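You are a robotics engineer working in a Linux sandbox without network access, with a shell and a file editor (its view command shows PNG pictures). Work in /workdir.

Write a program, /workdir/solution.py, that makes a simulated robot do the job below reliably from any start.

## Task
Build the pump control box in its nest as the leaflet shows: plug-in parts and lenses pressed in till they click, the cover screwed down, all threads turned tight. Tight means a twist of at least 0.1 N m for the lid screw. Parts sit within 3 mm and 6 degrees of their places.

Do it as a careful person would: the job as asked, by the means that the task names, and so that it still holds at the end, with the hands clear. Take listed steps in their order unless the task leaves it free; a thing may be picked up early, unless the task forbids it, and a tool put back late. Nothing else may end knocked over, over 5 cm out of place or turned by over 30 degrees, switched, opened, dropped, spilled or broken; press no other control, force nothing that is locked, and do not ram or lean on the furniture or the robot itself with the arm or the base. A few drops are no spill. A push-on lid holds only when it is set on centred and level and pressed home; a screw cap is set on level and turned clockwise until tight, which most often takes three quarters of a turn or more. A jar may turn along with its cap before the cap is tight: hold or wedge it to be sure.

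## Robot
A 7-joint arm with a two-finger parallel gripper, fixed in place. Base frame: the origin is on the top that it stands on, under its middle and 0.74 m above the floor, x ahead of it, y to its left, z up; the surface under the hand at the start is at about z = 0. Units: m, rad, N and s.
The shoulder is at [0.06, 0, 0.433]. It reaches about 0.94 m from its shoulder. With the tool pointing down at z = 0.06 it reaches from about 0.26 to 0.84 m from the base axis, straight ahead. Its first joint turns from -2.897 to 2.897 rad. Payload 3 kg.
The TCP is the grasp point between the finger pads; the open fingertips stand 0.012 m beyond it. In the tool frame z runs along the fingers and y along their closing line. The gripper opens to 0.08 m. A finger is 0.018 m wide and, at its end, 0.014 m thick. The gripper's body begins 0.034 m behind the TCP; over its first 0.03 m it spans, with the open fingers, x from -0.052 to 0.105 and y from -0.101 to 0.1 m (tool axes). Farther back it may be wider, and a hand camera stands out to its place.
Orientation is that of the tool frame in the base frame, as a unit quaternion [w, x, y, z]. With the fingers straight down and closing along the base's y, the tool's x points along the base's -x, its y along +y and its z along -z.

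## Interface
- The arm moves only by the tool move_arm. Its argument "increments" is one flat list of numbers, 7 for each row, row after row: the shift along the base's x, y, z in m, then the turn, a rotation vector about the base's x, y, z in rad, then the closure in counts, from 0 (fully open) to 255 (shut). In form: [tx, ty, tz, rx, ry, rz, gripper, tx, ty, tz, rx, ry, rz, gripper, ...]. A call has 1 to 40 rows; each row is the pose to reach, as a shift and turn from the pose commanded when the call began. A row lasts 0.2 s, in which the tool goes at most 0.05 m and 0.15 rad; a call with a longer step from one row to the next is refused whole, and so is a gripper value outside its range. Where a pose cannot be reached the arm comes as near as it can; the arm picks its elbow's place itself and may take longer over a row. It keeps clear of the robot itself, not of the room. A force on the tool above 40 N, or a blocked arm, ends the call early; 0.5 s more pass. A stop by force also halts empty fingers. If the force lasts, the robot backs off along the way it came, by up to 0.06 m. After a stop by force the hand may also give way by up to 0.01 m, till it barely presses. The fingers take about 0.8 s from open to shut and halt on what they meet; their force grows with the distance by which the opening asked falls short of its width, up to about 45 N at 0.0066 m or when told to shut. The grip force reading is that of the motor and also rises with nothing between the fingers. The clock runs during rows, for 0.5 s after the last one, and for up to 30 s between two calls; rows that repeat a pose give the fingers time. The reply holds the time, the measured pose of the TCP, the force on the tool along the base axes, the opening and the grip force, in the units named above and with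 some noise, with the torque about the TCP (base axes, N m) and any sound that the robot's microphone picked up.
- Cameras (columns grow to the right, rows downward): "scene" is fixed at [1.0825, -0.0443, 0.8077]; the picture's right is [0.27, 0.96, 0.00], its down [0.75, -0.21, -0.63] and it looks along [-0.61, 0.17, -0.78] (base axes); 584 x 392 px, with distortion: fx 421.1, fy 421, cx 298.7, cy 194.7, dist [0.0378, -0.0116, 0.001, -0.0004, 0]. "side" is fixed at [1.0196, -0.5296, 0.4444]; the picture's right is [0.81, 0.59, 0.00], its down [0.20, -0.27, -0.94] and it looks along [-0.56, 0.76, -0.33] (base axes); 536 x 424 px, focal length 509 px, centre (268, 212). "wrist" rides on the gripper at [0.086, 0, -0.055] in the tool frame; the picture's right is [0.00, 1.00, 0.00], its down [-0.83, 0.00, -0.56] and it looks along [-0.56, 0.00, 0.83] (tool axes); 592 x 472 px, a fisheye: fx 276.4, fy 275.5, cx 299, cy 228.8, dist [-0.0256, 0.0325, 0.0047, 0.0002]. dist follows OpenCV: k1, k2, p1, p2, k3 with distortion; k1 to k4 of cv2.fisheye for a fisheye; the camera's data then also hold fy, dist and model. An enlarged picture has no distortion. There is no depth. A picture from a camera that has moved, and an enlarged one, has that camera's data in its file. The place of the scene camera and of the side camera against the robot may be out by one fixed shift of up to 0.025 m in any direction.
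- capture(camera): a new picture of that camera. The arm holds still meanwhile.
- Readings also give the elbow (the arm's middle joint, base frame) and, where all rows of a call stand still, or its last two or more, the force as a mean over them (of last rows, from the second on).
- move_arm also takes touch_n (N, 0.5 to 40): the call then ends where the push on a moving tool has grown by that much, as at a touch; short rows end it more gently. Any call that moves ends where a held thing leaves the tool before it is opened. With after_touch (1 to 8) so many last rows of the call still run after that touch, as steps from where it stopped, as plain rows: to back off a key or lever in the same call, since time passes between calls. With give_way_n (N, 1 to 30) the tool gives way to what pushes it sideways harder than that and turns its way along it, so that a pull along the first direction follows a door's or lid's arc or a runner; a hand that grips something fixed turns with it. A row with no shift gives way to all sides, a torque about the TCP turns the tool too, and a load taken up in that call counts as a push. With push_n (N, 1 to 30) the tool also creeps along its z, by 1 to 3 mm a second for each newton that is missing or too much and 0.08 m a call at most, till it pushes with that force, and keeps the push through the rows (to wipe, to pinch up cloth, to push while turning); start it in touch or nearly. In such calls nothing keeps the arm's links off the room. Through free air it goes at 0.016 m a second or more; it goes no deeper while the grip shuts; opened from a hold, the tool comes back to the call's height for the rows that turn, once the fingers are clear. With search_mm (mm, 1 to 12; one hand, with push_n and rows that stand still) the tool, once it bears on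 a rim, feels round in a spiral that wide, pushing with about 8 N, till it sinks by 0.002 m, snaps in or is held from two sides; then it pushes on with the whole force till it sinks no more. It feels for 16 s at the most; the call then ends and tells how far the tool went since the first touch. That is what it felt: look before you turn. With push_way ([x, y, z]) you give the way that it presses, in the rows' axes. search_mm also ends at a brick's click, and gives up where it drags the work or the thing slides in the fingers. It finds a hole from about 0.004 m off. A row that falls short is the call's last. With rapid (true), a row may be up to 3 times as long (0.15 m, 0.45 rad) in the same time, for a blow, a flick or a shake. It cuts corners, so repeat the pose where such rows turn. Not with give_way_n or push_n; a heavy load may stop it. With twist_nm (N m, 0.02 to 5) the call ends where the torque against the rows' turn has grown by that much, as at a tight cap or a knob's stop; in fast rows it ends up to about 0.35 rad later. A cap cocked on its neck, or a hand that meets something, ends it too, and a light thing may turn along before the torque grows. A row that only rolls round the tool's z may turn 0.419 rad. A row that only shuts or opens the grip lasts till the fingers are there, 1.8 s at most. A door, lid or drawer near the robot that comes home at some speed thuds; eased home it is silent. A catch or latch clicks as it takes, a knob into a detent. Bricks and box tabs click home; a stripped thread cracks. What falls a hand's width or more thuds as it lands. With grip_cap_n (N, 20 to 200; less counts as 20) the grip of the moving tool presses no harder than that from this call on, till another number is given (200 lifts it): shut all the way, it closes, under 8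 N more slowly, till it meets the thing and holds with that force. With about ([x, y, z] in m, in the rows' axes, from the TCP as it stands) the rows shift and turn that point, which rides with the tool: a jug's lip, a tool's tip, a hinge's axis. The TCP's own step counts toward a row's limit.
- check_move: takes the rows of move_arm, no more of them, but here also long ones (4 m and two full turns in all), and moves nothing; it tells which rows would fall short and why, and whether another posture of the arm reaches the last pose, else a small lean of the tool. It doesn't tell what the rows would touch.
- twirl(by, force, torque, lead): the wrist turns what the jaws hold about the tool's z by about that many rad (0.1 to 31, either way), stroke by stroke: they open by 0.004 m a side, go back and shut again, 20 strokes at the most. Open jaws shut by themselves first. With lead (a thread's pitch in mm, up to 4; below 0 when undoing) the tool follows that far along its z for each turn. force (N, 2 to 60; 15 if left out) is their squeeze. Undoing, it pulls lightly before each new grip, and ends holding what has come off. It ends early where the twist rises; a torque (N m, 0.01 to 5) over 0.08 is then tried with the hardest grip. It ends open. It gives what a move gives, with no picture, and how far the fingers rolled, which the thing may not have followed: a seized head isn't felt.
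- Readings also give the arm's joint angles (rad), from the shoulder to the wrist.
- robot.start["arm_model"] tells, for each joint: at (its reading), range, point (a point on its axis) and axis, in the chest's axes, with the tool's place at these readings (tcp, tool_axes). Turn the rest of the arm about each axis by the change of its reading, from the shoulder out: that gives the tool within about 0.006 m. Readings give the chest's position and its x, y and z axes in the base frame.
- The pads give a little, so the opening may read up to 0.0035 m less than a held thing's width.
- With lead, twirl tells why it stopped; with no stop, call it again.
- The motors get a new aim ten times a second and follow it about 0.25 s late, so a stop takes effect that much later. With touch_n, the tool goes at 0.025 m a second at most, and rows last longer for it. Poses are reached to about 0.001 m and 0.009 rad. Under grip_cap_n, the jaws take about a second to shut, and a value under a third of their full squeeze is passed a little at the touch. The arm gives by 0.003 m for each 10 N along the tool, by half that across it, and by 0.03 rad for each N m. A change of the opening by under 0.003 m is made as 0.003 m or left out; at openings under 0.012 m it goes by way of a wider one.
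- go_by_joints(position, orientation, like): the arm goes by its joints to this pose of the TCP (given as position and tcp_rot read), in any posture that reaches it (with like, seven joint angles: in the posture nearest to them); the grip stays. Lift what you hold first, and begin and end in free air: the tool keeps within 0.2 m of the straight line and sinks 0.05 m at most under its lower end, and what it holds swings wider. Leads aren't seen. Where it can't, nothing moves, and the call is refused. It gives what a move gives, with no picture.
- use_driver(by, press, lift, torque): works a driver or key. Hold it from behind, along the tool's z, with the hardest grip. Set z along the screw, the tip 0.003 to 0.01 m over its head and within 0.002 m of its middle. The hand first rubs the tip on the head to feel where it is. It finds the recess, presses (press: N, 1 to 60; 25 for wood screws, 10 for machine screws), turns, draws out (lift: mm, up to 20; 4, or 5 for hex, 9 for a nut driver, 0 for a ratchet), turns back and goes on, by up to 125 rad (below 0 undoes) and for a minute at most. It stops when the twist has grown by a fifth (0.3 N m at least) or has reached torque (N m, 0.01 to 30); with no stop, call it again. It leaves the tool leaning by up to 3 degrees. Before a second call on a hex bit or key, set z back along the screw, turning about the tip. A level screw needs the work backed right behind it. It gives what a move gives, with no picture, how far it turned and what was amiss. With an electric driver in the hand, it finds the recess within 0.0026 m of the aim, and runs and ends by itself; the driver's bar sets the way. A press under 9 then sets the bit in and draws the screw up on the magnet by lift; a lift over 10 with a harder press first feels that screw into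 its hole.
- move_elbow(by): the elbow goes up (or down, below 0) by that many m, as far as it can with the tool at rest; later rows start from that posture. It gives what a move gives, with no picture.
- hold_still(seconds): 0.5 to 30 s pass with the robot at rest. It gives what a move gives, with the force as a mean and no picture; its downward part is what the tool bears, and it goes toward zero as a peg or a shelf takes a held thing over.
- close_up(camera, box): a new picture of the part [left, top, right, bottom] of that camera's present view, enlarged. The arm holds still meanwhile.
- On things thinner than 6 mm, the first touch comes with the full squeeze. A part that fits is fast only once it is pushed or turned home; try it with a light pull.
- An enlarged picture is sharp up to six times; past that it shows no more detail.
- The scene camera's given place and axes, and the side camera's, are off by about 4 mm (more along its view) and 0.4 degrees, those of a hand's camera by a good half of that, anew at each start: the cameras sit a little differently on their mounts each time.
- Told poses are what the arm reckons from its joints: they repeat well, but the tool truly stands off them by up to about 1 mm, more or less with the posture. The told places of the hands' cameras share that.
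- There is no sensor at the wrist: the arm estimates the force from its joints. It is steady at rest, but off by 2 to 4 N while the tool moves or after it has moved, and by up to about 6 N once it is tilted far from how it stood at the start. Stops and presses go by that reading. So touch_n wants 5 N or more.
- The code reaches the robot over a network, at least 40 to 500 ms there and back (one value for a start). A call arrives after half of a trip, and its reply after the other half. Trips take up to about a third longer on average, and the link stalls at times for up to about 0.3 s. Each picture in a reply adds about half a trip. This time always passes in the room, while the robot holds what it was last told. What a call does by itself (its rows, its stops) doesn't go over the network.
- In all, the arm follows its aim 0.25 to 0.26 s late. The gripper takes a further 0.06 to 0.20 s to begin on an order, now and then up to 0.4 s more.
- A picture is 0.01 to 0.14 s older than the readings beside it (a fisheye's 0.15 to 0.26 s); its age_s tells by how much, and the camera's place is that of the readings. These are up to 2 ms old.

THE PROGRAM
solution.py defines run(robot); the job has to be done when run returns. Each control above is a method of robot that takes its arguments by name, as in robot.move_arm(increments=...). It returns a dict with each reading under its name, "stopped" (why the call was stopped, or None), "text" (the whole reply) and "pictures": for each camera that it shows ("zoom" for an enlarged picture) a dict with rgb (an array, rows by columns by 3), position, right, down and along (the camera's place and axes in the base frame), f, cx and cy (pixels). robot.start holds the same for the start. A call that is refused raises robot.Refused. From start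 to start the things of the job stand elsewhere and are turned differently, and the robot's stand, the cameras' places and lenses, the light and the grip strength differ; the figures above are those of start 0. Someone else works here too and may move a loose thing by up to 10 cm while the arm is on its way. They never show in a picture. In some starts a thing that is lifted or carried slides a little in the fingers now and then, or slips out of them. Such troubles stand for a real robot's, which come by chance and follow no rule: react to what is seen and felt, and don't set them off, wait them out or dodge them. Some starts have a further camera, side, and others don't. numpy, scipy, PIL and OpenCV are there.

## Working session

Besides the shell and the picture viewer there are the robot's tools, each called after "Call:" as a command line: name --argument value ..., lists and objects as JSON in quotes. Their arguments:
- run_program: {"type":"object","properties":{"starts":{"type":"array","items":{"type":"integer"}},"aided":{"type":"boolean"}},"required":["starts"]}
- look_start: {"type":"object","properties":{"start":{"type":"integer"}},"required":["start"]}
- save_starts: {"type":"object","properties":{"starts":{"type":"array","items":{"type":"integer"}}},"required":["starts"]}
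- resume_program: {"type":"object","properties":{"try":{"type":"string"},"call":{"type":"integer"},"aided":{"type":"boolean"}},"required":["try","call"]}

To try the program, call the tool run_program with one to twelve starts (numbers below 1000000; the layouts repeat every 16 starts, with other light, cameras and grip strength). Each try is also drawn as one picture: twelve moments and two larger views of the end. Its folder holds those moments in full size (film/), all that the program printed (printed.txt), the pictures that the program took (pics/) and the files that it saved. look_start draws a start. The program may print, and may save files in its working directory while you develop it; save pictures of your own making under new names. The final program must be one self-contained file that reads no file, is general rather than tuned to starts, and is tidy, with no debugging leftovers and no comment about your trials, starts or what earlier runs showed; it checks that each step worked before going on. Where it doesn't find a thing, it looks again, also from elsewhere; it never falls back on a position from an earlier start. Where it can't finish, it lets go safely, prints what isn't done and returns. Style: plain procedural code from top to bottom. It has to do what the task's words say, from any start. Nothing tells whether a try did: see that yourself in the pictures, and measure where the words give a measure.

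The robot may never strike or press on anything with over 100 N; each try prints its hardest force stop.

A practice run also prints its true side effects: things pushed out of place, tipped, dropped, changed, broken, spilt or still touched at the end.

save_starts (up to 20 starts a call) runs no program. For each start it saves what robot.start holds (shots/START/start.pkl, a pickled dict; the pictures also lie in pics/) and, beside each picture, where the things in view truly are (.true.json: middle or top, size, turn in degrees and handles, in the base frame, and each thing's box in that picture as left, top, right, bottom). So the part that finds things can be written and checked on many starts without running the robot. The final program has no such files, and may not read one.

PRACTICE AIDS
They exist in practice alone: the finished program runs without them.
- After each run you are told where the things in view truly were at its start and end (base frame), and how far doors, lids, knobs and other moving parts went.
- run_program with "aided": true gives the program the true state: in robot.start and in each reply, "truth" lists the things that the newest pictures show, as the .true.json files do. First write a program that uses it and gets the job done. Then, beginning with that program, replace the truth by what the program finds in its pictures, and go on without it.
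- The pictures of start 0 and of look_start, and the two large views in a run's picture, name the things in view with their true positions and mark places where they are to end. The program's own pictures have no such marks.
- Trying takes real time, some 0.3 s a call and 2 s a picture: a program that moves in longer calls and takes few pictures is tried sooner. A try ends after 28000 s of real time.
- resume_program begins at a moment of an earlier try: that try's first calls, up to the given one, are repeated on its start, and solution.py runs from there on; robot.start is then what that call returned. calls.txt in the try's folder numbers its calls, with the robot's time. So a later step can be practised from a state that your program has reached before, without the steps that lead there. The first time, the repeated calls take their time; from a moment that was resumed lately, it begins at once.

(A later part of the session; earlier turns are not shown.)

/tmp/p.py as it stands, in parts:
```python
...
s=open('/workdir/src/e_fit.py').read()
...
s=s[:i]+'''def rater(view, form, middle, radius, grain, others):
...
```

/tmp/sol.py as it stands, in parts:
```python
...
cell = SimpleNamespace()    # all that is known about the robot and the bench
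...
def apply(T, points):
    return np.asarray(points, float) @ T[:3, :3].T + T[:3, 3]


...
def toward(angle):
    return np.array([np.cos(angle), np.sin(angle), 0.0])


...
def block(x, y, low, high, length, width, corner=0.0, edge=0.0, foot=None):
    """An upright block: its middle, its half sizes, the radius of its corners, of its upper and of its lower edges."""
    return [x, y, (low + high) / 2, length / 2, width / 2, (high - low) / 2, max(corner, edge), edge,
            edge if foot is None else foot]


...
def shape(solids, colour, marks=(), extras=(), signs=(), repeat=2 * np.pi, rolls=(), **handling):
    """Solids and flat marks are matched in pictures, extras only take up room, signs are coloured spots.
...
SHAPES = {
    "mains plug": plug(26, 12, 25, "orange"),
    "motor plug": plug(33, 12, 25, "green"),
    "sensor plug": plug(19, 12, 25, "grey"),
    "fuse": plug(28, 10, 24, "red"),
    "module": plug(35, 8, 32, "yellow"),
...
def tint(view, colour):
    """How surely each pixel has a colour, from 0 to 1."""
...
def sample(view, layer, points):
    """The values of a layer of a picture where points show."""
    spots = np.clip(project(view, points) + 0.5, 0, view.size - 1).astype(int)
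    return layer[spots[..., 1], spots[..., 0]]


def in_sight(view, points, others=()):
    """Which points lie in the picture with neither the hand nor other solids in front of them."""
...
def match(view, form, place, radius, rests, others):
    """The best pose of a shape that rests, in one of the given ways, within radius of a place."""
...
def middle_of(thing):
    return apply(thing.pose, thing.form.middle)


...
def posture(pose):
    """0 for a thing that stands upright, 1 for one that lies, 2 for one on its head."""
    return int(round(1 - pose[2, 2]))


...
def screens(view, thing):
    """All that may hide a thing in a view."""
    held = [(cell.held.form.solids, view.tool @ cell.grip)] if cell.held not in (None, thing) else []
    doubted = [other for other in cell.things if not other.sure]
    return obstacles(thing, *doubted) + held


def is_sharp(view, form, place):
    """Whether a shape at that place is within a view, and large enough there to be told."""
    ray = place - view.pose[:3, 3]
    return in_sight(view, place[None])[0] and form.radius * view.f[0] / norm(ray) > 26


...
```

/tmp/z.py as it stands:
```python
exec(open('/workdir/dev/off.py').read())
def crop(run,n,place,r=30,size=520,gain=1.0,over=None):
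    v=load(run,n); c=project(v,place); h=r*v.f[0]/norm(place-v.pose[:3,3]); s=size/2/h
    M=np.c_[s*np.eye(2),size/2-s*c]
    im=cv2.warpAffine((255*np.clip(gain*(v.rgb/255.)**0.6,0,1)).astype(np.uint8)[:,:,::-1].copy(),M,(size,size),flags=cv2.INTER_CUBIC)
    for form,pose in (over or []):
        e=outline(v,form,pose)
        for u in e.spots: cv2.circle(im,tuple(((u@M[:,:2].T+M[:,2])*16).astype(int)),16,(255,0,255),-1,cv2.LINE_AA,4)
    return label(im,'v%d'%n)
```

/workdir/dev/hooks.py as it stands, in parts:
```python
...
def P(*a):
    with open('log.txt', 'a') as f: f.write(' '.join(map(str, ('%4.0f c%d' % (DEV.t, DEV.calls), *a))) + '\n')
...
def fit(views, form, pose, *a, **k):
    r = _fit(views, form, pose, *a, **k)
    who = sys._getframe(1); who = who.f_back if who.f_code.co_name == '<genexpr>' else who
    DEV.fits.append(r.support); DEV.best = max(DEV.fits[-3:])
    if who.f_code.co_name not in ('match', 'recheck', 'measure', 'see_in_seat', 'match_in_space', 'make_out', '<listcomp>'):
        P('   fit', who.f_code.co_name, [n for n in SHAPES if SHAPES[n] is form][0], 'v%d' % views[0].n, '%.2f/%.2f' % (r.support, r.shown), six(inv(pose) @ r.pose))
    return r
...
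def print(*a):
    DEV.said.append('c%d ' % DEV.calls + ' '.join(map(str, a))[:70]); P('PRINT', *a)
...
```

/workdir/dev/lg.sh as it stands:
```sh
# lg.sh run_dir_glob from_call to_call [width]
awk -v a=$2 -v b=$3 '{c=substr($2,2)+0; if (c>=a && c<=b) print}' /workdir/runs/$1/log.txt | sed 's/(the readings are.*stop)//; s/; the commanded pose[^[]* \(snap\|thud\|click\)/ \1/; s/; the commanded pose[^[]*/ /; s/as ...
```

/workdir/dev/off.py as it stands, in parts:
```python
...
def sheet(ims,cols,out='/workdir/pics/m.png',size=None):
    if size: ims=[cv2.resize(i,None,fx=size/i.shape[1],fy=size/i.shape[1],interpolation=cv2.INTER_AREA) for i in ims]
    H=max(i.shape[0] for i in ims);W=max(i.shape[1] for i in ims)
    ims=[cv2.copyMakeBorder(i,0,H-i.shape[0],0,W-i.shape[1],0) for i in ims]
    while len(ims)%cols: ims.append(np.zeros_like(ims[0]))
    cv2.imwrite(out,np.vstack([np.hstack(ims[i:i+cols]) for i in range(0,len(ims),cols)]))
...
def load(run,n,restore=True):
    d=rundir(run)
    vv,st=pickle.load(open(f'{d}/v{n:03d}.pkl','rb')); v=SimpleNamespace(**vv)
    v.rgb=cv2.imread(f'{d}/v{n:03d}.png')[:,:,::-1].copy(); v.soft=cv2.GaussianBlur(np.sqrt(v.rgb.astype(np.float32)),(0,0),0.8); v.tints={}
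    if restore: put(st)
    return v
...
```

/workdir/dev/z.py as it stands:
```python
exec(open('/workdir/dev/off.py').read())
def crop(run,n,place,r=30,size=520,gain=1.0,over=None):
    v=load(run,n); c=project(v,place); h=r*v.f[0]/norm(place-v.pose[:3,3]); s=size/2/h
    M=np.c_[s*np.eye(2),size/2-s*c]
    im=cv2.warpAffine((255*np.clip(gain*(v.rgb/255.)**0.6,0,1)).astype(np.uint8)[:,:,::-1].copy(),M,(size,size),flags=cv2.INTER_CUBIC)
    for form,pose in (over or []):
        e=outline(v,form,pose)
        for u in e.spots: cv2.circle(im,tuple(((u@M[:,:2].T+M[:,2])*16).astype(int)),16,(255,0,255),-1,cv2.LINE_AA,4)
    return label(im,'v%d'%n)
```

View /workdir/runs/040_start67/film.png

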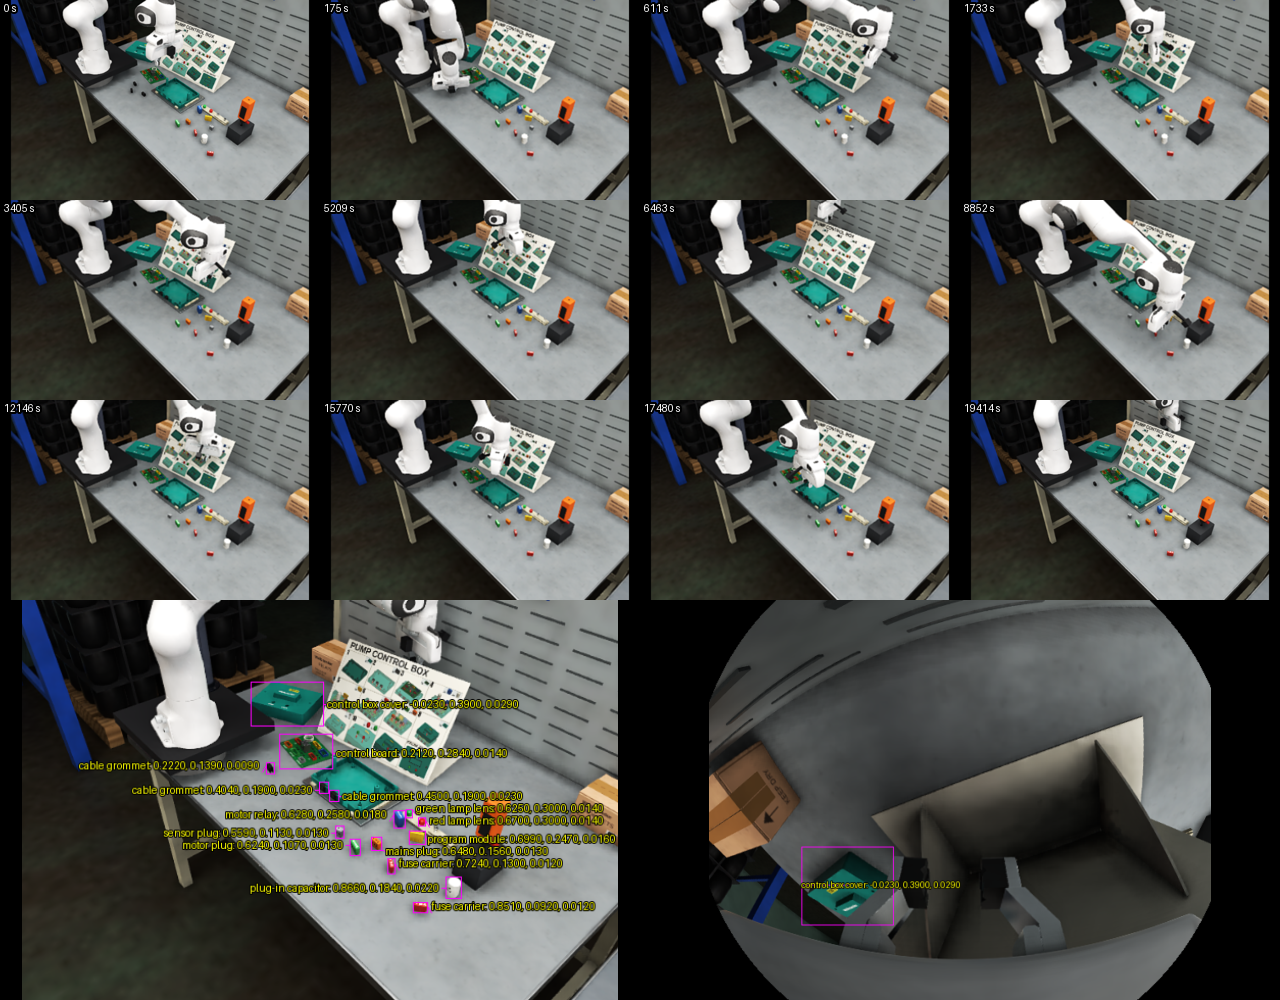

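```bash
cd /workdir && cat > /tmp/c.py <<'E'
exec(open('/workdir/dev/z.py').read())
ims=[]
for n,p in ((30,(751,213,10)),(33,(751,213,10)),(108,(751,213,10)),(41,(222,139,9)),(41,(262,87,9)),(244,(222,139,9))):
    ims.append(crop('40_67',n,np.array(p,float),35,400))
sheet(ims,3)
for n,p in ((30,(751,213,0)),(33,(751,213,0)),(108,(751,213,0)),(111,(751,213,0)),(41,(222,139,0)),(41,(262,87,0)),(244,(222,139,0))):
    v=load('40_67',n); o=[]
    for k in ('grommet','sensor plug'):
        f=SHAPES[k]; r=match(v,f,np.array(p,float),12,f.rests[:1],[]); 
        pts=apply(r.pose,f.signs[0][1]); px=sample(v,v.rgb,pts).mean(0)
        o.append('%s %.2f/%.2f black %.2f grey %.2f rgb %s'%(k,r.support,r.shown,sample(v,tint(v,'black'),pts).mean(),sample(v,tint(v,'grey'),pts).mean(),px.round()))
    print(n,p,o, 'bench',sample(v,v.rgb,np.array(p)+35*np.array([toward(a) for a in range(6)])).mean(0).round())
E
python3 /tmp/c.py
```

```text
30 (751, 213, 0) ['grommet 0.59/1.00 black 0.33 grey 1.00 rgb [107. 110. 112.]', 'sensor plug 0.63/1.00 black 0.11 grey 1.00 rgb [134. 137. 139.]'] bench [ 98. 102. 104.]
33 (751, 213, 0) ['grommet 0.53/1.00 black 0.55 grey 1.00 rgb [90. 92. 93.]', 'sensor plug 0.71/1.00 black 0.54 grey 1.00 rgb [95. 97. 98.]'] bench [115. 120. 123.]
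108 (751, 213, 0) ['grommet 0.47/1.00 black 0.56 grey 1.00 rgb [53. 55. 55.]', 'sensor plug 0.80/1.00 black 0.54 grey 1.00 rgb [56. 58. 58.]'] bench [76. 80. 82.]
111 (751, 213, 0) ['grommet 0.43/1.00 black 0.34 grey 1.00 rgb [105. 107. 109.]', 'sensor plug 0.70/1.00 black 0.23 grey 1.00 rgb [112. 115. 116.]'] bench [ 95. 100. 102.]
41 (222, 139, 0) ['grommet 0.72/1.00 black 1.00 grey 0.99 rgb [15. 15. 16.]', 'sensor plug 0.60/1.00 black 1.00 grey 0.98 rgb [15. 15. 15.]'] bench [86. 91. 95.]
41 (262, 87, 0) ['grommet 0.88/1.00 black 1.00 grey 1.00 rgb [18. 18. 18.]', 'sensor plug 0.49/1.00 black 1.00 grey 1.00 rgb [19. 19. 19.]'] bench [90. 95. 97.]
244 (222, 139, 0) ['grommet 0.85/1.00 black 1.00 grey 0.99 rgb [14. 14. 15.]', 'sensor plug 0.54/1.00 black 1.00 grey 0.95 rgb [12. 12. 12.]'] bench [ 99. 104. 107.]
```

View /workdir/pics/m.png

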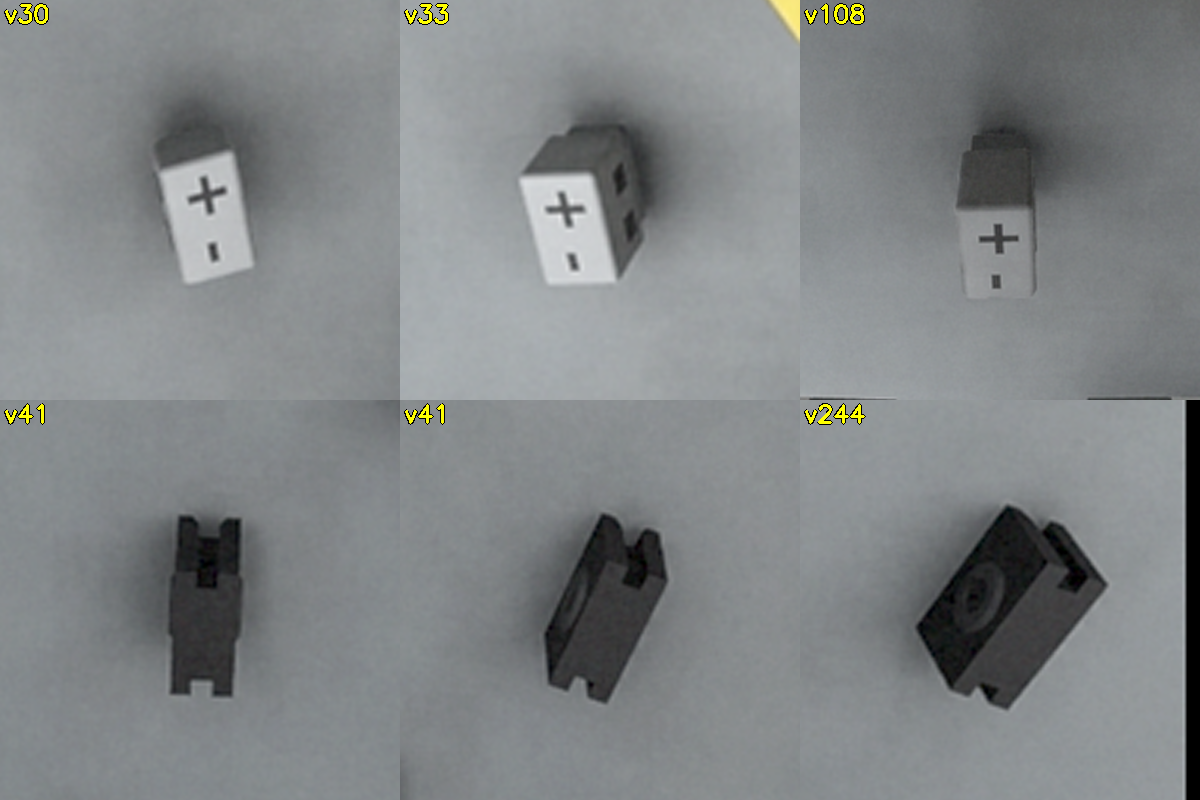

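```bash
cd /workdir && cat > /tmp/d.py <<'E'
exec(open('/workdir/dev/z.py').read())
import collections,multiprocessing as mp
cv2.setNumThreads(1)
def one(d):
    out=[]
    ns=sorted(int(f.split('/v')[-1][:-4]) for f in glob.glob(d+'/v[0-9]*.pkl'))
    for n in ns[3:140]:
        try: v=load(d,n)
        except Exception as e: continue
        for t in cell.things:
            if t.kind in('grommet','sensor plug','capacitor','screw') and t.sure and t is not cell.held and not t.done and is_sharp(v,t.form,middle_of(t)):
                if t.kind=='screw' and not t.loose: continue
                o=screens(v,t); r=fit([v],t.form,t.pose,(2,2,0,0,0,2),(2,1,0.6),o)
                if r.support>0.55 and r.shown>0.5:
                    pts=apply(r.pose,t.form.signs[0][1]); s=in_sight(v,pts,o)
                    if s.sum()>2: out.append((t.kind,posture(t.pose),float(sample(v,tint(v,'black'),pts[s]).mean()),d[-11:],n,round(r.support,2)))
    return out
ds=[d for d in sorted(glob.glob('/workdir/runs/040_start*')) if not d.endswith('67')]+['/workdir/runs/039_start%d'%s for s in (52,54,56)]
with mp.Pool(2) as P: R=sum(P.map(one,ds),[])
pickle.dump(R,open('/tmp/black.pkl','wb'))
for k in ('grommet','sensor plug','capacitor','screw'):
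    for p in (0,1,2):
        a=sorted([r for r in R if r[0]==k and r[1]==p],key=lambda r:r[2])
        if a: print(k,p,len(a),np.percentile([r[2] for r in a],[0,2,10,50,90,98,100]), [(round(r[2],2),)+r[3:] for r in (a[:4] if k=='grommet' else a[-4:])])
E
timeout 570 python3 /tmp/d.py
```

```text
grommet 0 203 [0.61 0.94 0.96 1.   1.   1.   1.  ] [(0.61, '040_start60', 124, np.float64(0.86)), (0.9, '040_start62', 85, np.float64(0.77)), (0.91, '040_start65', 133, np.float64(0.8)), (0.93, '040_start62', 153, np.float64(0.69))]
grommet 1 83 [0.85 0.93 0.94 0.98 1.   1.   1.  ] [(0.85, '039_start52', 435, np.float64(0.77)), (0.93, '039_start56', 159, np.float64(0.78)), (0.93, '039_start52', 345, np.float64(0.84)), (0.94, '039_start56', 152, np.float64(0.91))]
sensor plug 0 77 [0.   0.01 0.05 0.38 0.73 0.91 0.97] [(0.84, '039_start56', 460, np.float64(0.76)), (0.89, '039_start52', 695, np.float64(0.8)), (0.93, '040_start71', 261, np.float64(0.78)), (0.97, '040_start62', 122, np.float64(0.65))]
sensor plug 1 16 [0.06 0.06 0.06 0.09 0.15 0.24 0.27] [(0.13, '039_start56', 717, np.float64(0.65)), (0.14, '039_start56', 742, np.float64(0.79)), (0.16, '039_start56', 770, np.float64(0.75)), (0.27, '039_start56', 687, np.float64(0.69))]
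capacitor 0 64 [0.   0.   0.   0.03 0.2  0.27 0.29] [(0.23, '040_start69', 174, np.float64(0.77)), (0.24, '040_start71', 239, np.float64(0.72)), (0.28, '039_start54', 456, np.float64(0.73)), (0.29, '039_start54', 180, np.float64(0.69))]
capacitor 1 9 [0.   0.   0.   0.   0.06 0.25 0.3 ] [(0.0, '039_start52', 688, np.float64(0.68)), (0.0, '039_start52', 691, np.float64(0.67)), (0.0, '039_start54', 427, np.float64(0.61)), (0.3, '039_start52', 695, np.float64(0.68))]
screw 0 23 [0.01 0.02 0.05 0.13 0.38 0.43 0.44] [(0.29, '040_start60', 438, np.float64(0.82)), (0.4, '040_start65', 511, np.float64(0.76)), (0.43, '040_start64', 509, np.float64(0.83)), (0.44, '040_start62', 635, np.float64(0.62))]
```

```bash
cd /workdir && sh dev/lg.sh 040_start61 575 640 230; grep -E "^c(58[89]|59[0-9]|60[0-6]) " runs/040_start61/trace.txt | cut -c1-260; echo; sh dev/lg.sh 040_start64 55 130 200; echo; sh dev/lg.sh 040_start65 55 100 200; echo; sh dev/lg.sh 040_start69 495 560 200
```

```text
c575 scan v574 cover[-38 317 0 23] (0.6s)
c585 make_out cover [574, 577, 581, 584] at [-39. 348. 0.] [-38.4 316.6 29. ] P0 tilt 0 0.62/1.00 true [] (7s)
c585 grip none 
c591 press 8 [-38.8 316.7 70.6] F [-1.8 0. 9.5] 
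c593 >> row 1: the arm was blocked (hand on something outside) [-15.8 355.1 70.4] gap 0.0 [-2.5 -1.4 0.9]
c593 drag_free [-15.9 355.6 0. 22.9] (2.8s)
c594 >> row 1: the arm was blocked (hand on something outside) [-16. 355.1 70.4] gap 0.0 [-3.3 -1.6 0.7]
c594 PRINT cover: row 1: the arm was blocked (hand on something outside) 
c596 >> row 2: the arm was blocked (arm near the robot's body) [-15.7 355. 70.4] gap 4.2 [-2.7 -1.3 1.3]
c597 >> row 1: the arm was blocked (arm near the robot's body) [-15.9 355. 70.4] gap 4.2 [-2.5 -1.2 1.3]
c597 PRINT cover: row 1: the arm was blocked (arm near the robot's body) 
c598 >> row 1: the arm was blocked (hand on something outside) [-15.8 355. 70.5] gap 4.2 [-2.4 -1.2 0.8]
c599 >> row 1: the arm was blocked (arm near the robot's body) [-15.9 355. 70.4] gap 4.2 [-2.4 -1.3 0.9]
c599 PRINT cover: row 1: the arm was blocked (arm near the robot's body) 
c600 >> row 1: the arm was blocked (arm near the robot's body) [-15.8 355. 70.5] gap 4.2 [-2.8 -0.7 0.1]
c601 >> row 1: the arm was blocked (arm near the robot's body) [-15.9 355. 70.4] gap 4.2 [-2.8 -0.7 0.4]
c601 PRINT cover: row 1: the arm was blocked (arm near the robot's body) 
c602 >> row 1: the arm was blocked (arm near the robot's body) [-15.8 355. 70.5] gap 4.2 [-2.7 -0.8 1.2]
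c605 scan v604 cover[-21 350 0 23] (0.6s)
c617 make_out cover [604, 608, 612, 616] at [-16. 356. 0.] [-21.2 350.3 29. ] P0 tilt 0 0.61/1.00 true [] (7s)
c617 grip cover at [-21.2 350.3 0. 22.7] yaw 23 pitch -0 side 0 w 37 d 13 open 49 P0>0 
c620 grip cover at [-21.2 350.3 0. 22.7] yaw 23 pitch -0 side 0 w 37 d 13 open 49 P0>0 
c624 take gap 36.5 
c628 check_grip v627 kept 0.53 slid 0.84 [-0.2 0.1 -1.4] [ 0. -0. -0.]
c628 fit line_up base v627 0.00/0.00 [0. 0. 0. 0. 0. 0.]
c631 press 6 [449.3 265.7 89.1] F [-2.7 -0.7 5.2] 
c632 bear 14 1 [449.4 265.8 89.1] F [-6. -2.6 14.2]
c633 feel_in True proud 1.4 
c637 see_in_seat v636 0.78 [-0.3 0.3 1.6 -0. 0.1 -0.1] 
c588 1341.7 travel/raise_elbow [-38.1 316.  109.7] roll -0.82 lean [ 0.1 -0.1] gap 0.0 F [-1.7  0.2  1. ] q [2.26, 0.37, -0.14, 2.75, 1.12, 0.05, -0.03] out of reach, approached as far as the arm can: row 1
c589 1345.0 drag_free/move [-38.7 316.6  76. ] roll -0.82 lean [ 0.1 -0.1] gap 0.0 F [-2.3 -0.7  0.6] q [1.93, 0.52, 0.18, 2.66, 1.26, -0.1, -0.22] 
c590 1347.4 drag_free/press [-38.8 316.7  70.6] roll -0.82 lean [ 0.1 -0.1] gap 0.0 F [-1.9 -0.4  9.1] q [1.86, 0.55, 0.25, 2.64, 1.28, -0.13, -0.26] 
c591 1349.9 drag_free/press [-38.8 316.7  70.6] roll -0.82 lean [ 0.1 -0.1] gap 0.0 F [-1.8  0.   9.5] q [1.86, 0.55, 0.25, 2.65, 1.28, -0.13, -0.26] 
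c592 1353.5 take/drag_free [-16.2 355.   70.4] roll -0.73 lean [ 0. -0.] gap 0.0 F [-4.2 -4.1  9.1] q [2.0, 0.54, -0.0, 2.6, 1.12, 0.0, -0.16] 
c593 1354.3 drag_free/rise_to [-15.8 355.1  70.4] roll -0.73 lean [ 0.1 -0.1] gap 0.0 F [-2.5 -1.4  0.9] q [2.0, 0.54, -0.0, 2.6, 1.12, -0.0, -0.16] 
c594 1355.1 travel/move [-16.  355.1  70.4] roll -0.73 lean [ 0.1 -0.1] gap 0.0 F [-3.3 -1.6  0.7] q [2.0, 0.54, -0.0, 2.6, 1.12, -0.0, -0.16] 
c595 1356.3 recover/set_fingers [-15.9 355.   70.4] roll -0.73 lean [ 0.1 -0.1] gap 4.2 F [-2.8 -0.8  0.1] q [2.0, 0.54, -0.0, 2.6, 1.12, -0.0, -0.16] 
c596 1357.2 build_in/recover [-15.7 355.   70.4] roll -0.73 lean [ 0.1 -0.1] gap 4.2 F [-2.7 -1.3  1.3] q [2.0, 0.54, -0.0, 2.6, 1.12, -0.0, -0.16] 
c597 1358.2 travel/move [-15.9 355.   70.4] roll -0.73 lean [ 0.1 -0.1] gap 4.2 F [-2.5 -1.2  1.3] q [2.0, 0.54, -0.0, 2.6, 1.12, -0.0, -0.16] 
c598 1359.0 build_in/recover [-15.8 355.   70.5] roll -0.73 lean [ 0.1 -0.1] gap 4.2 F [-2.4 -1.2  0.8] q [2.0, 0.54, 0.0, 2.6, 1.12, -0.0, -0.16] 
c599 1359.8 travel/move [-15.9 355.   70.4] roll -0.73 lean [ 0.1 -0.1] gap 4.2 F [-2.4 -1.3  0.9] q [2.0, 0.54, 0.0, 2.6, 1.12, -0.0, -0.16] 
c600 1360.6 build_in/recover [-15.8 355.   70.5] roll -0.73 lean [ 0.1 -0.1] gap 4.2 F [-2.8 -0.7  0.1] q [2.0, 0.54, 0.0, 2.6, 1.11, -0.0, -0.16] 
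c601 1361.4 travel/move [-15.9 355.   70.4] roll -0.73 lean [ 0.1 -0.1] gap 4.2 F [-2.8 -0.7  0.4] q [2.0, 0.54, 0.0, 2.6, 1.11, -0.0, -0.16] 
c602 1362.2 build_in/recover [-15.8 355.   70.5] roll -0.73 lean [ 0.1 -0.1] gap 4.2 F [-2.7 -0.8  1.2] q [2.0, 0.54, 0.0, 2.6, 1.11, -0.0, -0.16] 
c603 1364.7 travel/move [-27.4 339.  240.1] roll -0.84 lean [-0.3 -0. ] gap 4.2 F [-2.2 -1.2 -0.4] q [2.5, -0.24, -0.76, 2.87, -0.36, 0.48, 1.09] 
c604 1365.8 enlarge/steady [-27.4 339.  240. ] roll -0.84 lean [-0.3 -0. ] gap 4.2 F [-2.1 -1.1 -0.5] q [2.5, -0.24, -0.76, 2.87, -0.36, 0.48, 1.09] 
c605 1365.8 examine/enlarge [-27.4 339.  240. ] roll -0.84 lean [-0.3 -0. ] gap 4.2 F [-2.1 -1.1 -0.5] q [] 
c606 1370.7 travel/move [  1.5 344.7 239.7] roll 0.84 lean [-0.   0.3] gap 4.2 F [-2.6 -0.8  0.3] q [2.59, -0.29, -0.98, 2.86, -0.5, 0.5, -0.49] 

c59 fit calibrate base v8 0.84/0.92 [-0.1 0. 0. 0. 0. 0.1]
c59 fit calibrate base v8 0.64/0.93 [ 0.1 -0. 0. 0. 0. 0.1]
c59 calibrate 7 base [449.9 265.4 0.2 -0.1] eye [-0.5 -0.7 7.1] [-0.04, 0.33, 0.02] mounts [ 85.2 0.8 -55.4 86.4 0.4 -55.2 85.5 -0.8 -55.3] 
c59 ==== grommet real 184
c59 grip grommet at [390.8 80. 0. 168. ] yaw -12 pitch 0 side 0 w 11 d 12 open 23 P0>0 
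c62 scan v61 MOVED grommet[ 415 151 0 -176] (0.8s)
c62 grip grommet at [ 415. 150.9 0. -176. ] yaw 4 pitch 0 side 0 w 11 d 12 open 19 P0>0 
c65 grip grommet at [ 414.9 150.7 0. -176.3] yaw 4 pitch 0 side 0 w 11 d 12 open 19 P0>0 
c67 >> row 20: TOUCH [415.3 150.6 20.2] gap 19.4 [0. 0.5 1.6]
c67 PRINT grommet: row 20: TOUCH 
c71 scan v70 grommet[415 150 0 4] (4.5s)
c81 make_out grommet [70, 73, 76, 80] at [415. 151. 0.] [414.5 150.3 9. ] P0 tilt 0 0.63/1.00 true [] (12s)
c81 grip grommet at [414.5 150.3 0. 3.8] yaw -176 pitch 0 side -0 w 11 d 12 open 19 P0>0 
c86 grip grommet at [414.5 150.3 0. 3.8] yaw -176 pitch 0 side -0 w 11 d 12 open 19 P0>0 
c88 >> row 20: TOUCH [414. 150.9 20.5] gap 19.6 [-1.3 1. 1.4]
c88 PRINT grommet: row 20: TOUCH 
c92 scan v91 grommet[414 150 0 4] (2.2s)
c102 make_out grommet [91, 95, 98, 101] at [414. 150. 0.] [414.2 150.1 9. ] P0 tilt 0 0.68/1.00 true [] (11s)
c102 grip grommet at [414.2 150.1 0. 3.5] yaw 4 pitch 10 side 0 w 11 d 12 open 19 P0>0 
c105 grip grommet at [414.2 150.1 0. 3.5] yaw 4 pitch 10 side 0 w 11 d 12 open 19 P0>0 
c109 take gap 10.4 (1.7s)
c112 check_grip v111 kept 0.77 slid 0.77 [-0.6 0.4 -0.1] [ 0. 0. -0.]
c112 fit line_up base v111 0.79/0.40 [0.1 0.5 0. 0. 0. 0.1]
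c117 press 6 [404.2 190.9 31.3] F [-0.6 -0.8 5.7] 
c118 bear 14 1 [404.3 190.9 31.3] F [-2. 0. 14.2]
c119 feel_in True proud -0.4 
c123 see_in_seat v122 0.74 [ 0.3 0.1 -0.4 0. -0. -0.2] 
c123 ==== grommet real 373
c123 grip grommet at [252.1 164. 0. 10.7] yaw 11 pitch 10 side 0 w 11 d 12 open 23 P0>0 
c126 grip grommet at [252. 163.8 0. 11.4] yaw 11 pitch 10 side 0 w 11 d 12 open 23 P0>0 
c130 take gap 10.4 

c60 fit calibrate base v8 0.83/0.94 [-0.1 -0.1 -0. 0. 0. 0. ]
c60 fit calibrate base v8 0.62/0.94 [ 0.1 0.1 -0. 0. 0. 0. ]
c60 calibrate 7 base [ 505.9 -129.8 0. -45.1] eye [-2.2 -1.2 3.3] [0.13, -0.09, -0.07] mounts [ 85.2 1. -55.4 86.3 -0.2 -55.4 85.1 -0.9 -55.2] 
c60 ==== grommet real 186
c60 grip grommet at [322.9 -47.1 0. 121.5] yaw -58 pitch 10 side 0 w 11 d 12 open 23 P0>0 
c63 grip grommet at [322.9 -47.3 0. 121.4] yaw -59 pitch 10 side 0 w 11 d 12 open 23 P0>0 
c66 PRINT grommet: the fingers have not found it
c71 scan v70 grommet[331 13 0 116] (6.1s)
c80 make_out grommet [70, 73, 76, 79] at [323. -47. 0.] [331.4 13.1 9. ] P0 tilt 0 0.83/1.00 true [] (12s)
c80 grip grommet at [331.4 13.1 0. 116.6] yaw 117 pitch -0 side -0 w 11 d 12 open 23 P0>0 
c83 grip grommet at [331.4 13.1 0. 116.6] yaw 117 pitch -0 side -0 w 11 d 12 open 23 P0>0 
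c87 take gap 10.5 
c90 check_grip v89 kept 0.77 slid 0.83 [ 0. -0.2 0. ] [-0. -0. 0.]
c90 fit line_up base v89 0.81/0.39 [-0.1 -0.1 0. 0. 0. 0. ]
c97 press 6 [ 421.2 -150.4 31.5] F [-0.5 -0.7 5. ] 
c98 bear 14 1 [ 421.2 -150.4 31.4] F [-1.1 -0.9 13.3]
c100 feel_in True proud -0.4 

c495 take gap 9.6 
c498 check_grip v497 kept 0.61 slid 0.66 [-0. 0.1 0. ] [-0. -0. 0.]
c498 fit line_up cover v497 0.65/0.48 [-1.1 -0.4 0. 0. 0. -0.1]
c504 press 6 [362.2 264.6 90.3] F [-0.2 2.7 5.4] 
c505 feel_in True proud -0.3 
c509 see_in_seat v508 0.77 [ 0.3 0.5 -0.1 -0. 0. -0. ] 
c512 >> row 6: TOUCH [361.3 263.2 86.6] gap 18.6 [-0.6 1. 2.6]
c512 PRINT screw: row 6: TOUCH 
c545 twirl 3.002 2 [364.3 266.1 86.6] [-0.1 1.4 0.3]
c553 press 6 [362. 263. 91.8] F [-1.7 -1. 9.9] 
c555 tips 1.6 
```

```bash
cd /workdir && ls runs/040_start69 | grep -v -E '^[vsm][0-9]' ; cat dev/sum.sh; grep -c "was blocked" runs/0[34]*/log.txt | grep -v ":0"; sh dev/lg.sh 040_start69 553 800 150 | grep -v -E "press 6|bear|grip "; grep -E "^c(56[5-9]|57[0-9]|58[0-9]) " runs/040_start61/trace.txt | grep -v "q \[\]" | cut -c1-220
cat > /tmp/c.py <<'E'
exec(open('/workdir/dev/z.py').read())
ims=[]
for n in (64,73,76,85):
    v=load('40_64',n)
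    ims.append(crop('40_64',n,np.array((415,165,8.),float),45,500,over=[(shape([block(0,4,0,10,241,184)],'grey'),cell.base.pose)]))
sheet(ims,2)
E
python3 /tmp/c.py
```

```text
calls.txt
film
film.png
log.txt
pics
printed.txt
solution.py
trace.txt
# sum.sh rundir : one line per step
sh /workdir/dev/lg.sh $1 0 5000 ${2:-90} | grep "====\|row\|PRINT\|thud\|MOVED\|LOST\|END\|crack\|final False" | awk '/====/{printf "%s%s%s ", (p?"\n":""), substr($3,1,4), $1; p=0; next} {printf "\n   %s", $0; p=1}'; echo
runs/040_start61/log.txt:15
c555 tips 1.6 
c585 twirl 0.035 2 [361.9 263.8 87.5] [-2.6 -0.5 -0.7]
c585 >> the twist at the wrist rose to the torque asked for [361.9 263.8 87.5] gap 15.9 [-2.6 -0.5 -0.7]
c592 tips 0.1 
c614 ==== screw real 1560
c621 take gap 9.0 
c624 fit line_up cover v623 0.62/0.65 [-0.4 0.1 0. 0. 0. -0.3]
c628 feel_in True proud 0.3 
c632 see_in_seat v631 0.71 [-0.1 -0. -2. -0. -0. 0. ] 
c692 twirl 0.035 2 [533.8 264.8 87.5] [ 0.4 2.1 -0.4]
c692 >> the twist at the wrist rose to the torque asked for [533.8 264.8 87.5] gap 16.9 [ 0.4 2.1 -0.4]
c702 tips 0.2 
c726 ==== green lens real 1813
c733 take gap 15.8 
c736 fit line_up cover v735 0.71/0.50 [-1. -0.5 0. 0. 0. -0.2]
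c747 >> None snap [421.3 216.1 87.7] gap 15.8 [-2. -1. 23.1]
c751 feel_in True proud 0.3 
c753 ==== red lens real 1863
c760 take gap 15.4 (2.5s)
c763 fit line_up cover v762 0.62/0.49 [-0.5 -0.2 0. 0. 0. 0. ]
c767 press 9 [472.5 217.2 91.5] F [1.2 1.3 1.6] 
c769 >> None snap [472.7 216.8 90.1] gap 15.4 [-2.2 -1.3 16.8]
c772 feel_in True proud 1.0 
c774 PRINT The box is built.
c775 END real 1931
c565 1293.5 take/drag_free [-38.7 318.5  70.6] roll -0.82 lean [-0.   0.3] gap 0.0 F [-3.4 -0.8  1.5] q [1.96, 0.55, 0.16, 2.62, 1.41, -0.08, -0.37] 
c566 1294.9 drag_free/rise_to [-38.2 318.5 110.1] roll -0.82 lean [-0.   0.3] gap 0.0 F [-2.  -0.7  0.5] q [2.23, 0.37, -0.12, 2.75, 1.09, 0.05, -0.02] 
c567 1296.0 travel/move [-42.6 322.2 151.2] roll -0.83 lean [-0.   0.3] gap 0.0 F [-1.1 -0.8 -1.3] q [2.53, 0.2, -0.48, 2.85, 0.68, 0.15, 0.34] out of reach, approached as far as the arm can: row 2 (row 2: the arm would 
c568 1297.1 travel/move [-42.3 322.3 152.1] roll -0.83 lean [-0.1  0.2] gap 0.0 F [-2.1 -1.4 -1.1] q [2.53, 0.19, -0.48, 2.85, 0.68, 0.15, 0.34] out of reach, approached as far as the arm can: row 1 (row 1: the arm would
c569 1297.9 travel/untangle [-42.5 324.2 151.6] roll -0.83 lean [-0.   0.3] gap 0.0 F [-2.6 -0.5  0.8] q [2.53, 0.2, -0.48, 2.84, 0.68, 0.15, 0.34] 
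c570 1298.8 travel/untangle [-42.2 324.3 153. ] roll -0.83 lean [-0.   0.3] gap 0.0 F [-1.9 -1.1  0.9] q [2.54, 0.19, -0.5, 2.85, 0.66, 0.16, 0.35] out of reach, approached as far as the arm can: row 1 (row 1: the arm wo
c571 1299.6 travel/untangle [-42.3 324.4 153. ] roll -0.83 lean [0.  0.2] gap 0.0 F [-1.9 -1.2  0.8] q [2.54, 0.19, -0.49, 2.85, 0.66, 0.16, 0.35] out of reach, approached as far as the arm can: row 1 (row 1: the arm wou
c572 1301.7 travel/untangle [-88.3 466.8 340.1] roll -0.83 lean [-0.1  0.1] gap 0.0 F [-3.2 -1.4  0.6] q [2.05, -0.05, -0.17, 2.38, -0.01, 0.81, 0.84] 
c573 1303.8 travel/move [-49.1 331.  239.6] roll -0.84 lean [ 0.  -0.3] gap 0.0 F [-1.4 -0.8  0.6] q [1.99, -0.19, -0.12, 2.89, -0.06, 0.44, 0.88] 
c574 1304.9 enlarge/steady [-49.1 331.1 239.7] roll -0.84 lean [ 0.  -0.3] gap 0.0 F [-1.4 -0.8  0.6] q [1.99, -0.19, -0.12, 2.89, -0.06, 0.44, 0.88] 
c576 1309.7 travel/move [-21.7 338.8 239.9] roll 0.84 lean [-0.1  0.1] gap 0.0 F [-2.  -0.4  0.1] q [2.17, -0.2, -0.4, 2.88, -0.18, 0.45, -0.72] 
c577 1310.9 enlarge/steady [-21.7 338.8 239.9] roll 0.84 lean [-0.1  0.1] gap 0.0 F [-2.  -0.4  0.2] q [2.17, -0.2, -0.4, 2.88, -0.18, 0.45, -0.72] 
c579 1315.2 travel/move [-20.9 385.9 300.3] roll 2.47 lean [-0.2 -0.1] gap 0.0 F [-1.2 -1.6  0.4] q [2.44, -0.3, -0.7, 2.71, -0.3, 0.69, -2.25] 
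c580 1316.5 travel/raise_elbow [-20.8 385.8 300.1] roll 2.47 lean [-0.2 -0.1] gap 0.0 F [-2.6 -0.2  1. ] q [2.15, -0.26, -0.4, 2.71, -0.16, 0.67, -2.36] out of reach, approached as far as the arm can: row 1
c581 1317.7 enlarge/steady [-20.9 385.9 300.3] roll 2.47 lean [-0.1 -0.1] gap 0.0 F [-2.5 -0.2  1. ] q [2.15, -0.26, -0.4, 2.71, -0.16, 0.67, -2.36] 
c583 1320.7 travel/move [-46.4 367.9 240. ] roll 3.20 lean [ 0.3 -0. ] gap 0.0 F [-2.7 -0.6  1. ] q [2.28, -0.11, -0.45, 2.78, -0.11, 0.46, -3.12] 
c584 1321.8 enlarge/steady [-46.4 367.9 240. ] roll 3.20 lean [ 0.3 -0. ] gap 0.0 F [-2.6 -0.7  0.8] q [2.28, -0.11, -0.45, 2.78, -0.11, 0.46, -3.12] 
c586 1337.7 travel/move [-40.5 331.8 148. ] roll 0.34 lean [0.3 0.1] gap 0.0 F [-2.3  0.1  0.8] q [2.29, 0.2, -0.29, 2.84, 0.51, 0.12, -0.71] 
c587 1340.8 travel/move [-38.1 315.9 109.7] roll -0.82 lean [ 0.1 -0.1] gap 0.0 F [-1.7  0.3  1.1] q [2.26, 0.37, -0.14, 2.75, 1.12, 0.05, -0.03] 
c588 1341.7 travel/raise_elbow [-38.1 316.  109.7] roll -0.82 lean [ 0.1 -0.1] gap 0.0 F [-1.7  0.2  1. ] q [2.26, 0.37, -0.14, 2.75, 1.12, 0.05, -0.03] out of reach, approached as far as the arm can: row 1
c589 1345.0 drag_free/move [-38.7 316.6  76. ] roll -0.82 lean [ 0.1 -0.1] gap 0.0 F [-2.3 -0.7  0.6] q [1.93, 0.52, 0.18, 2.66, 1.26, -0.1, -0.22] 
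```

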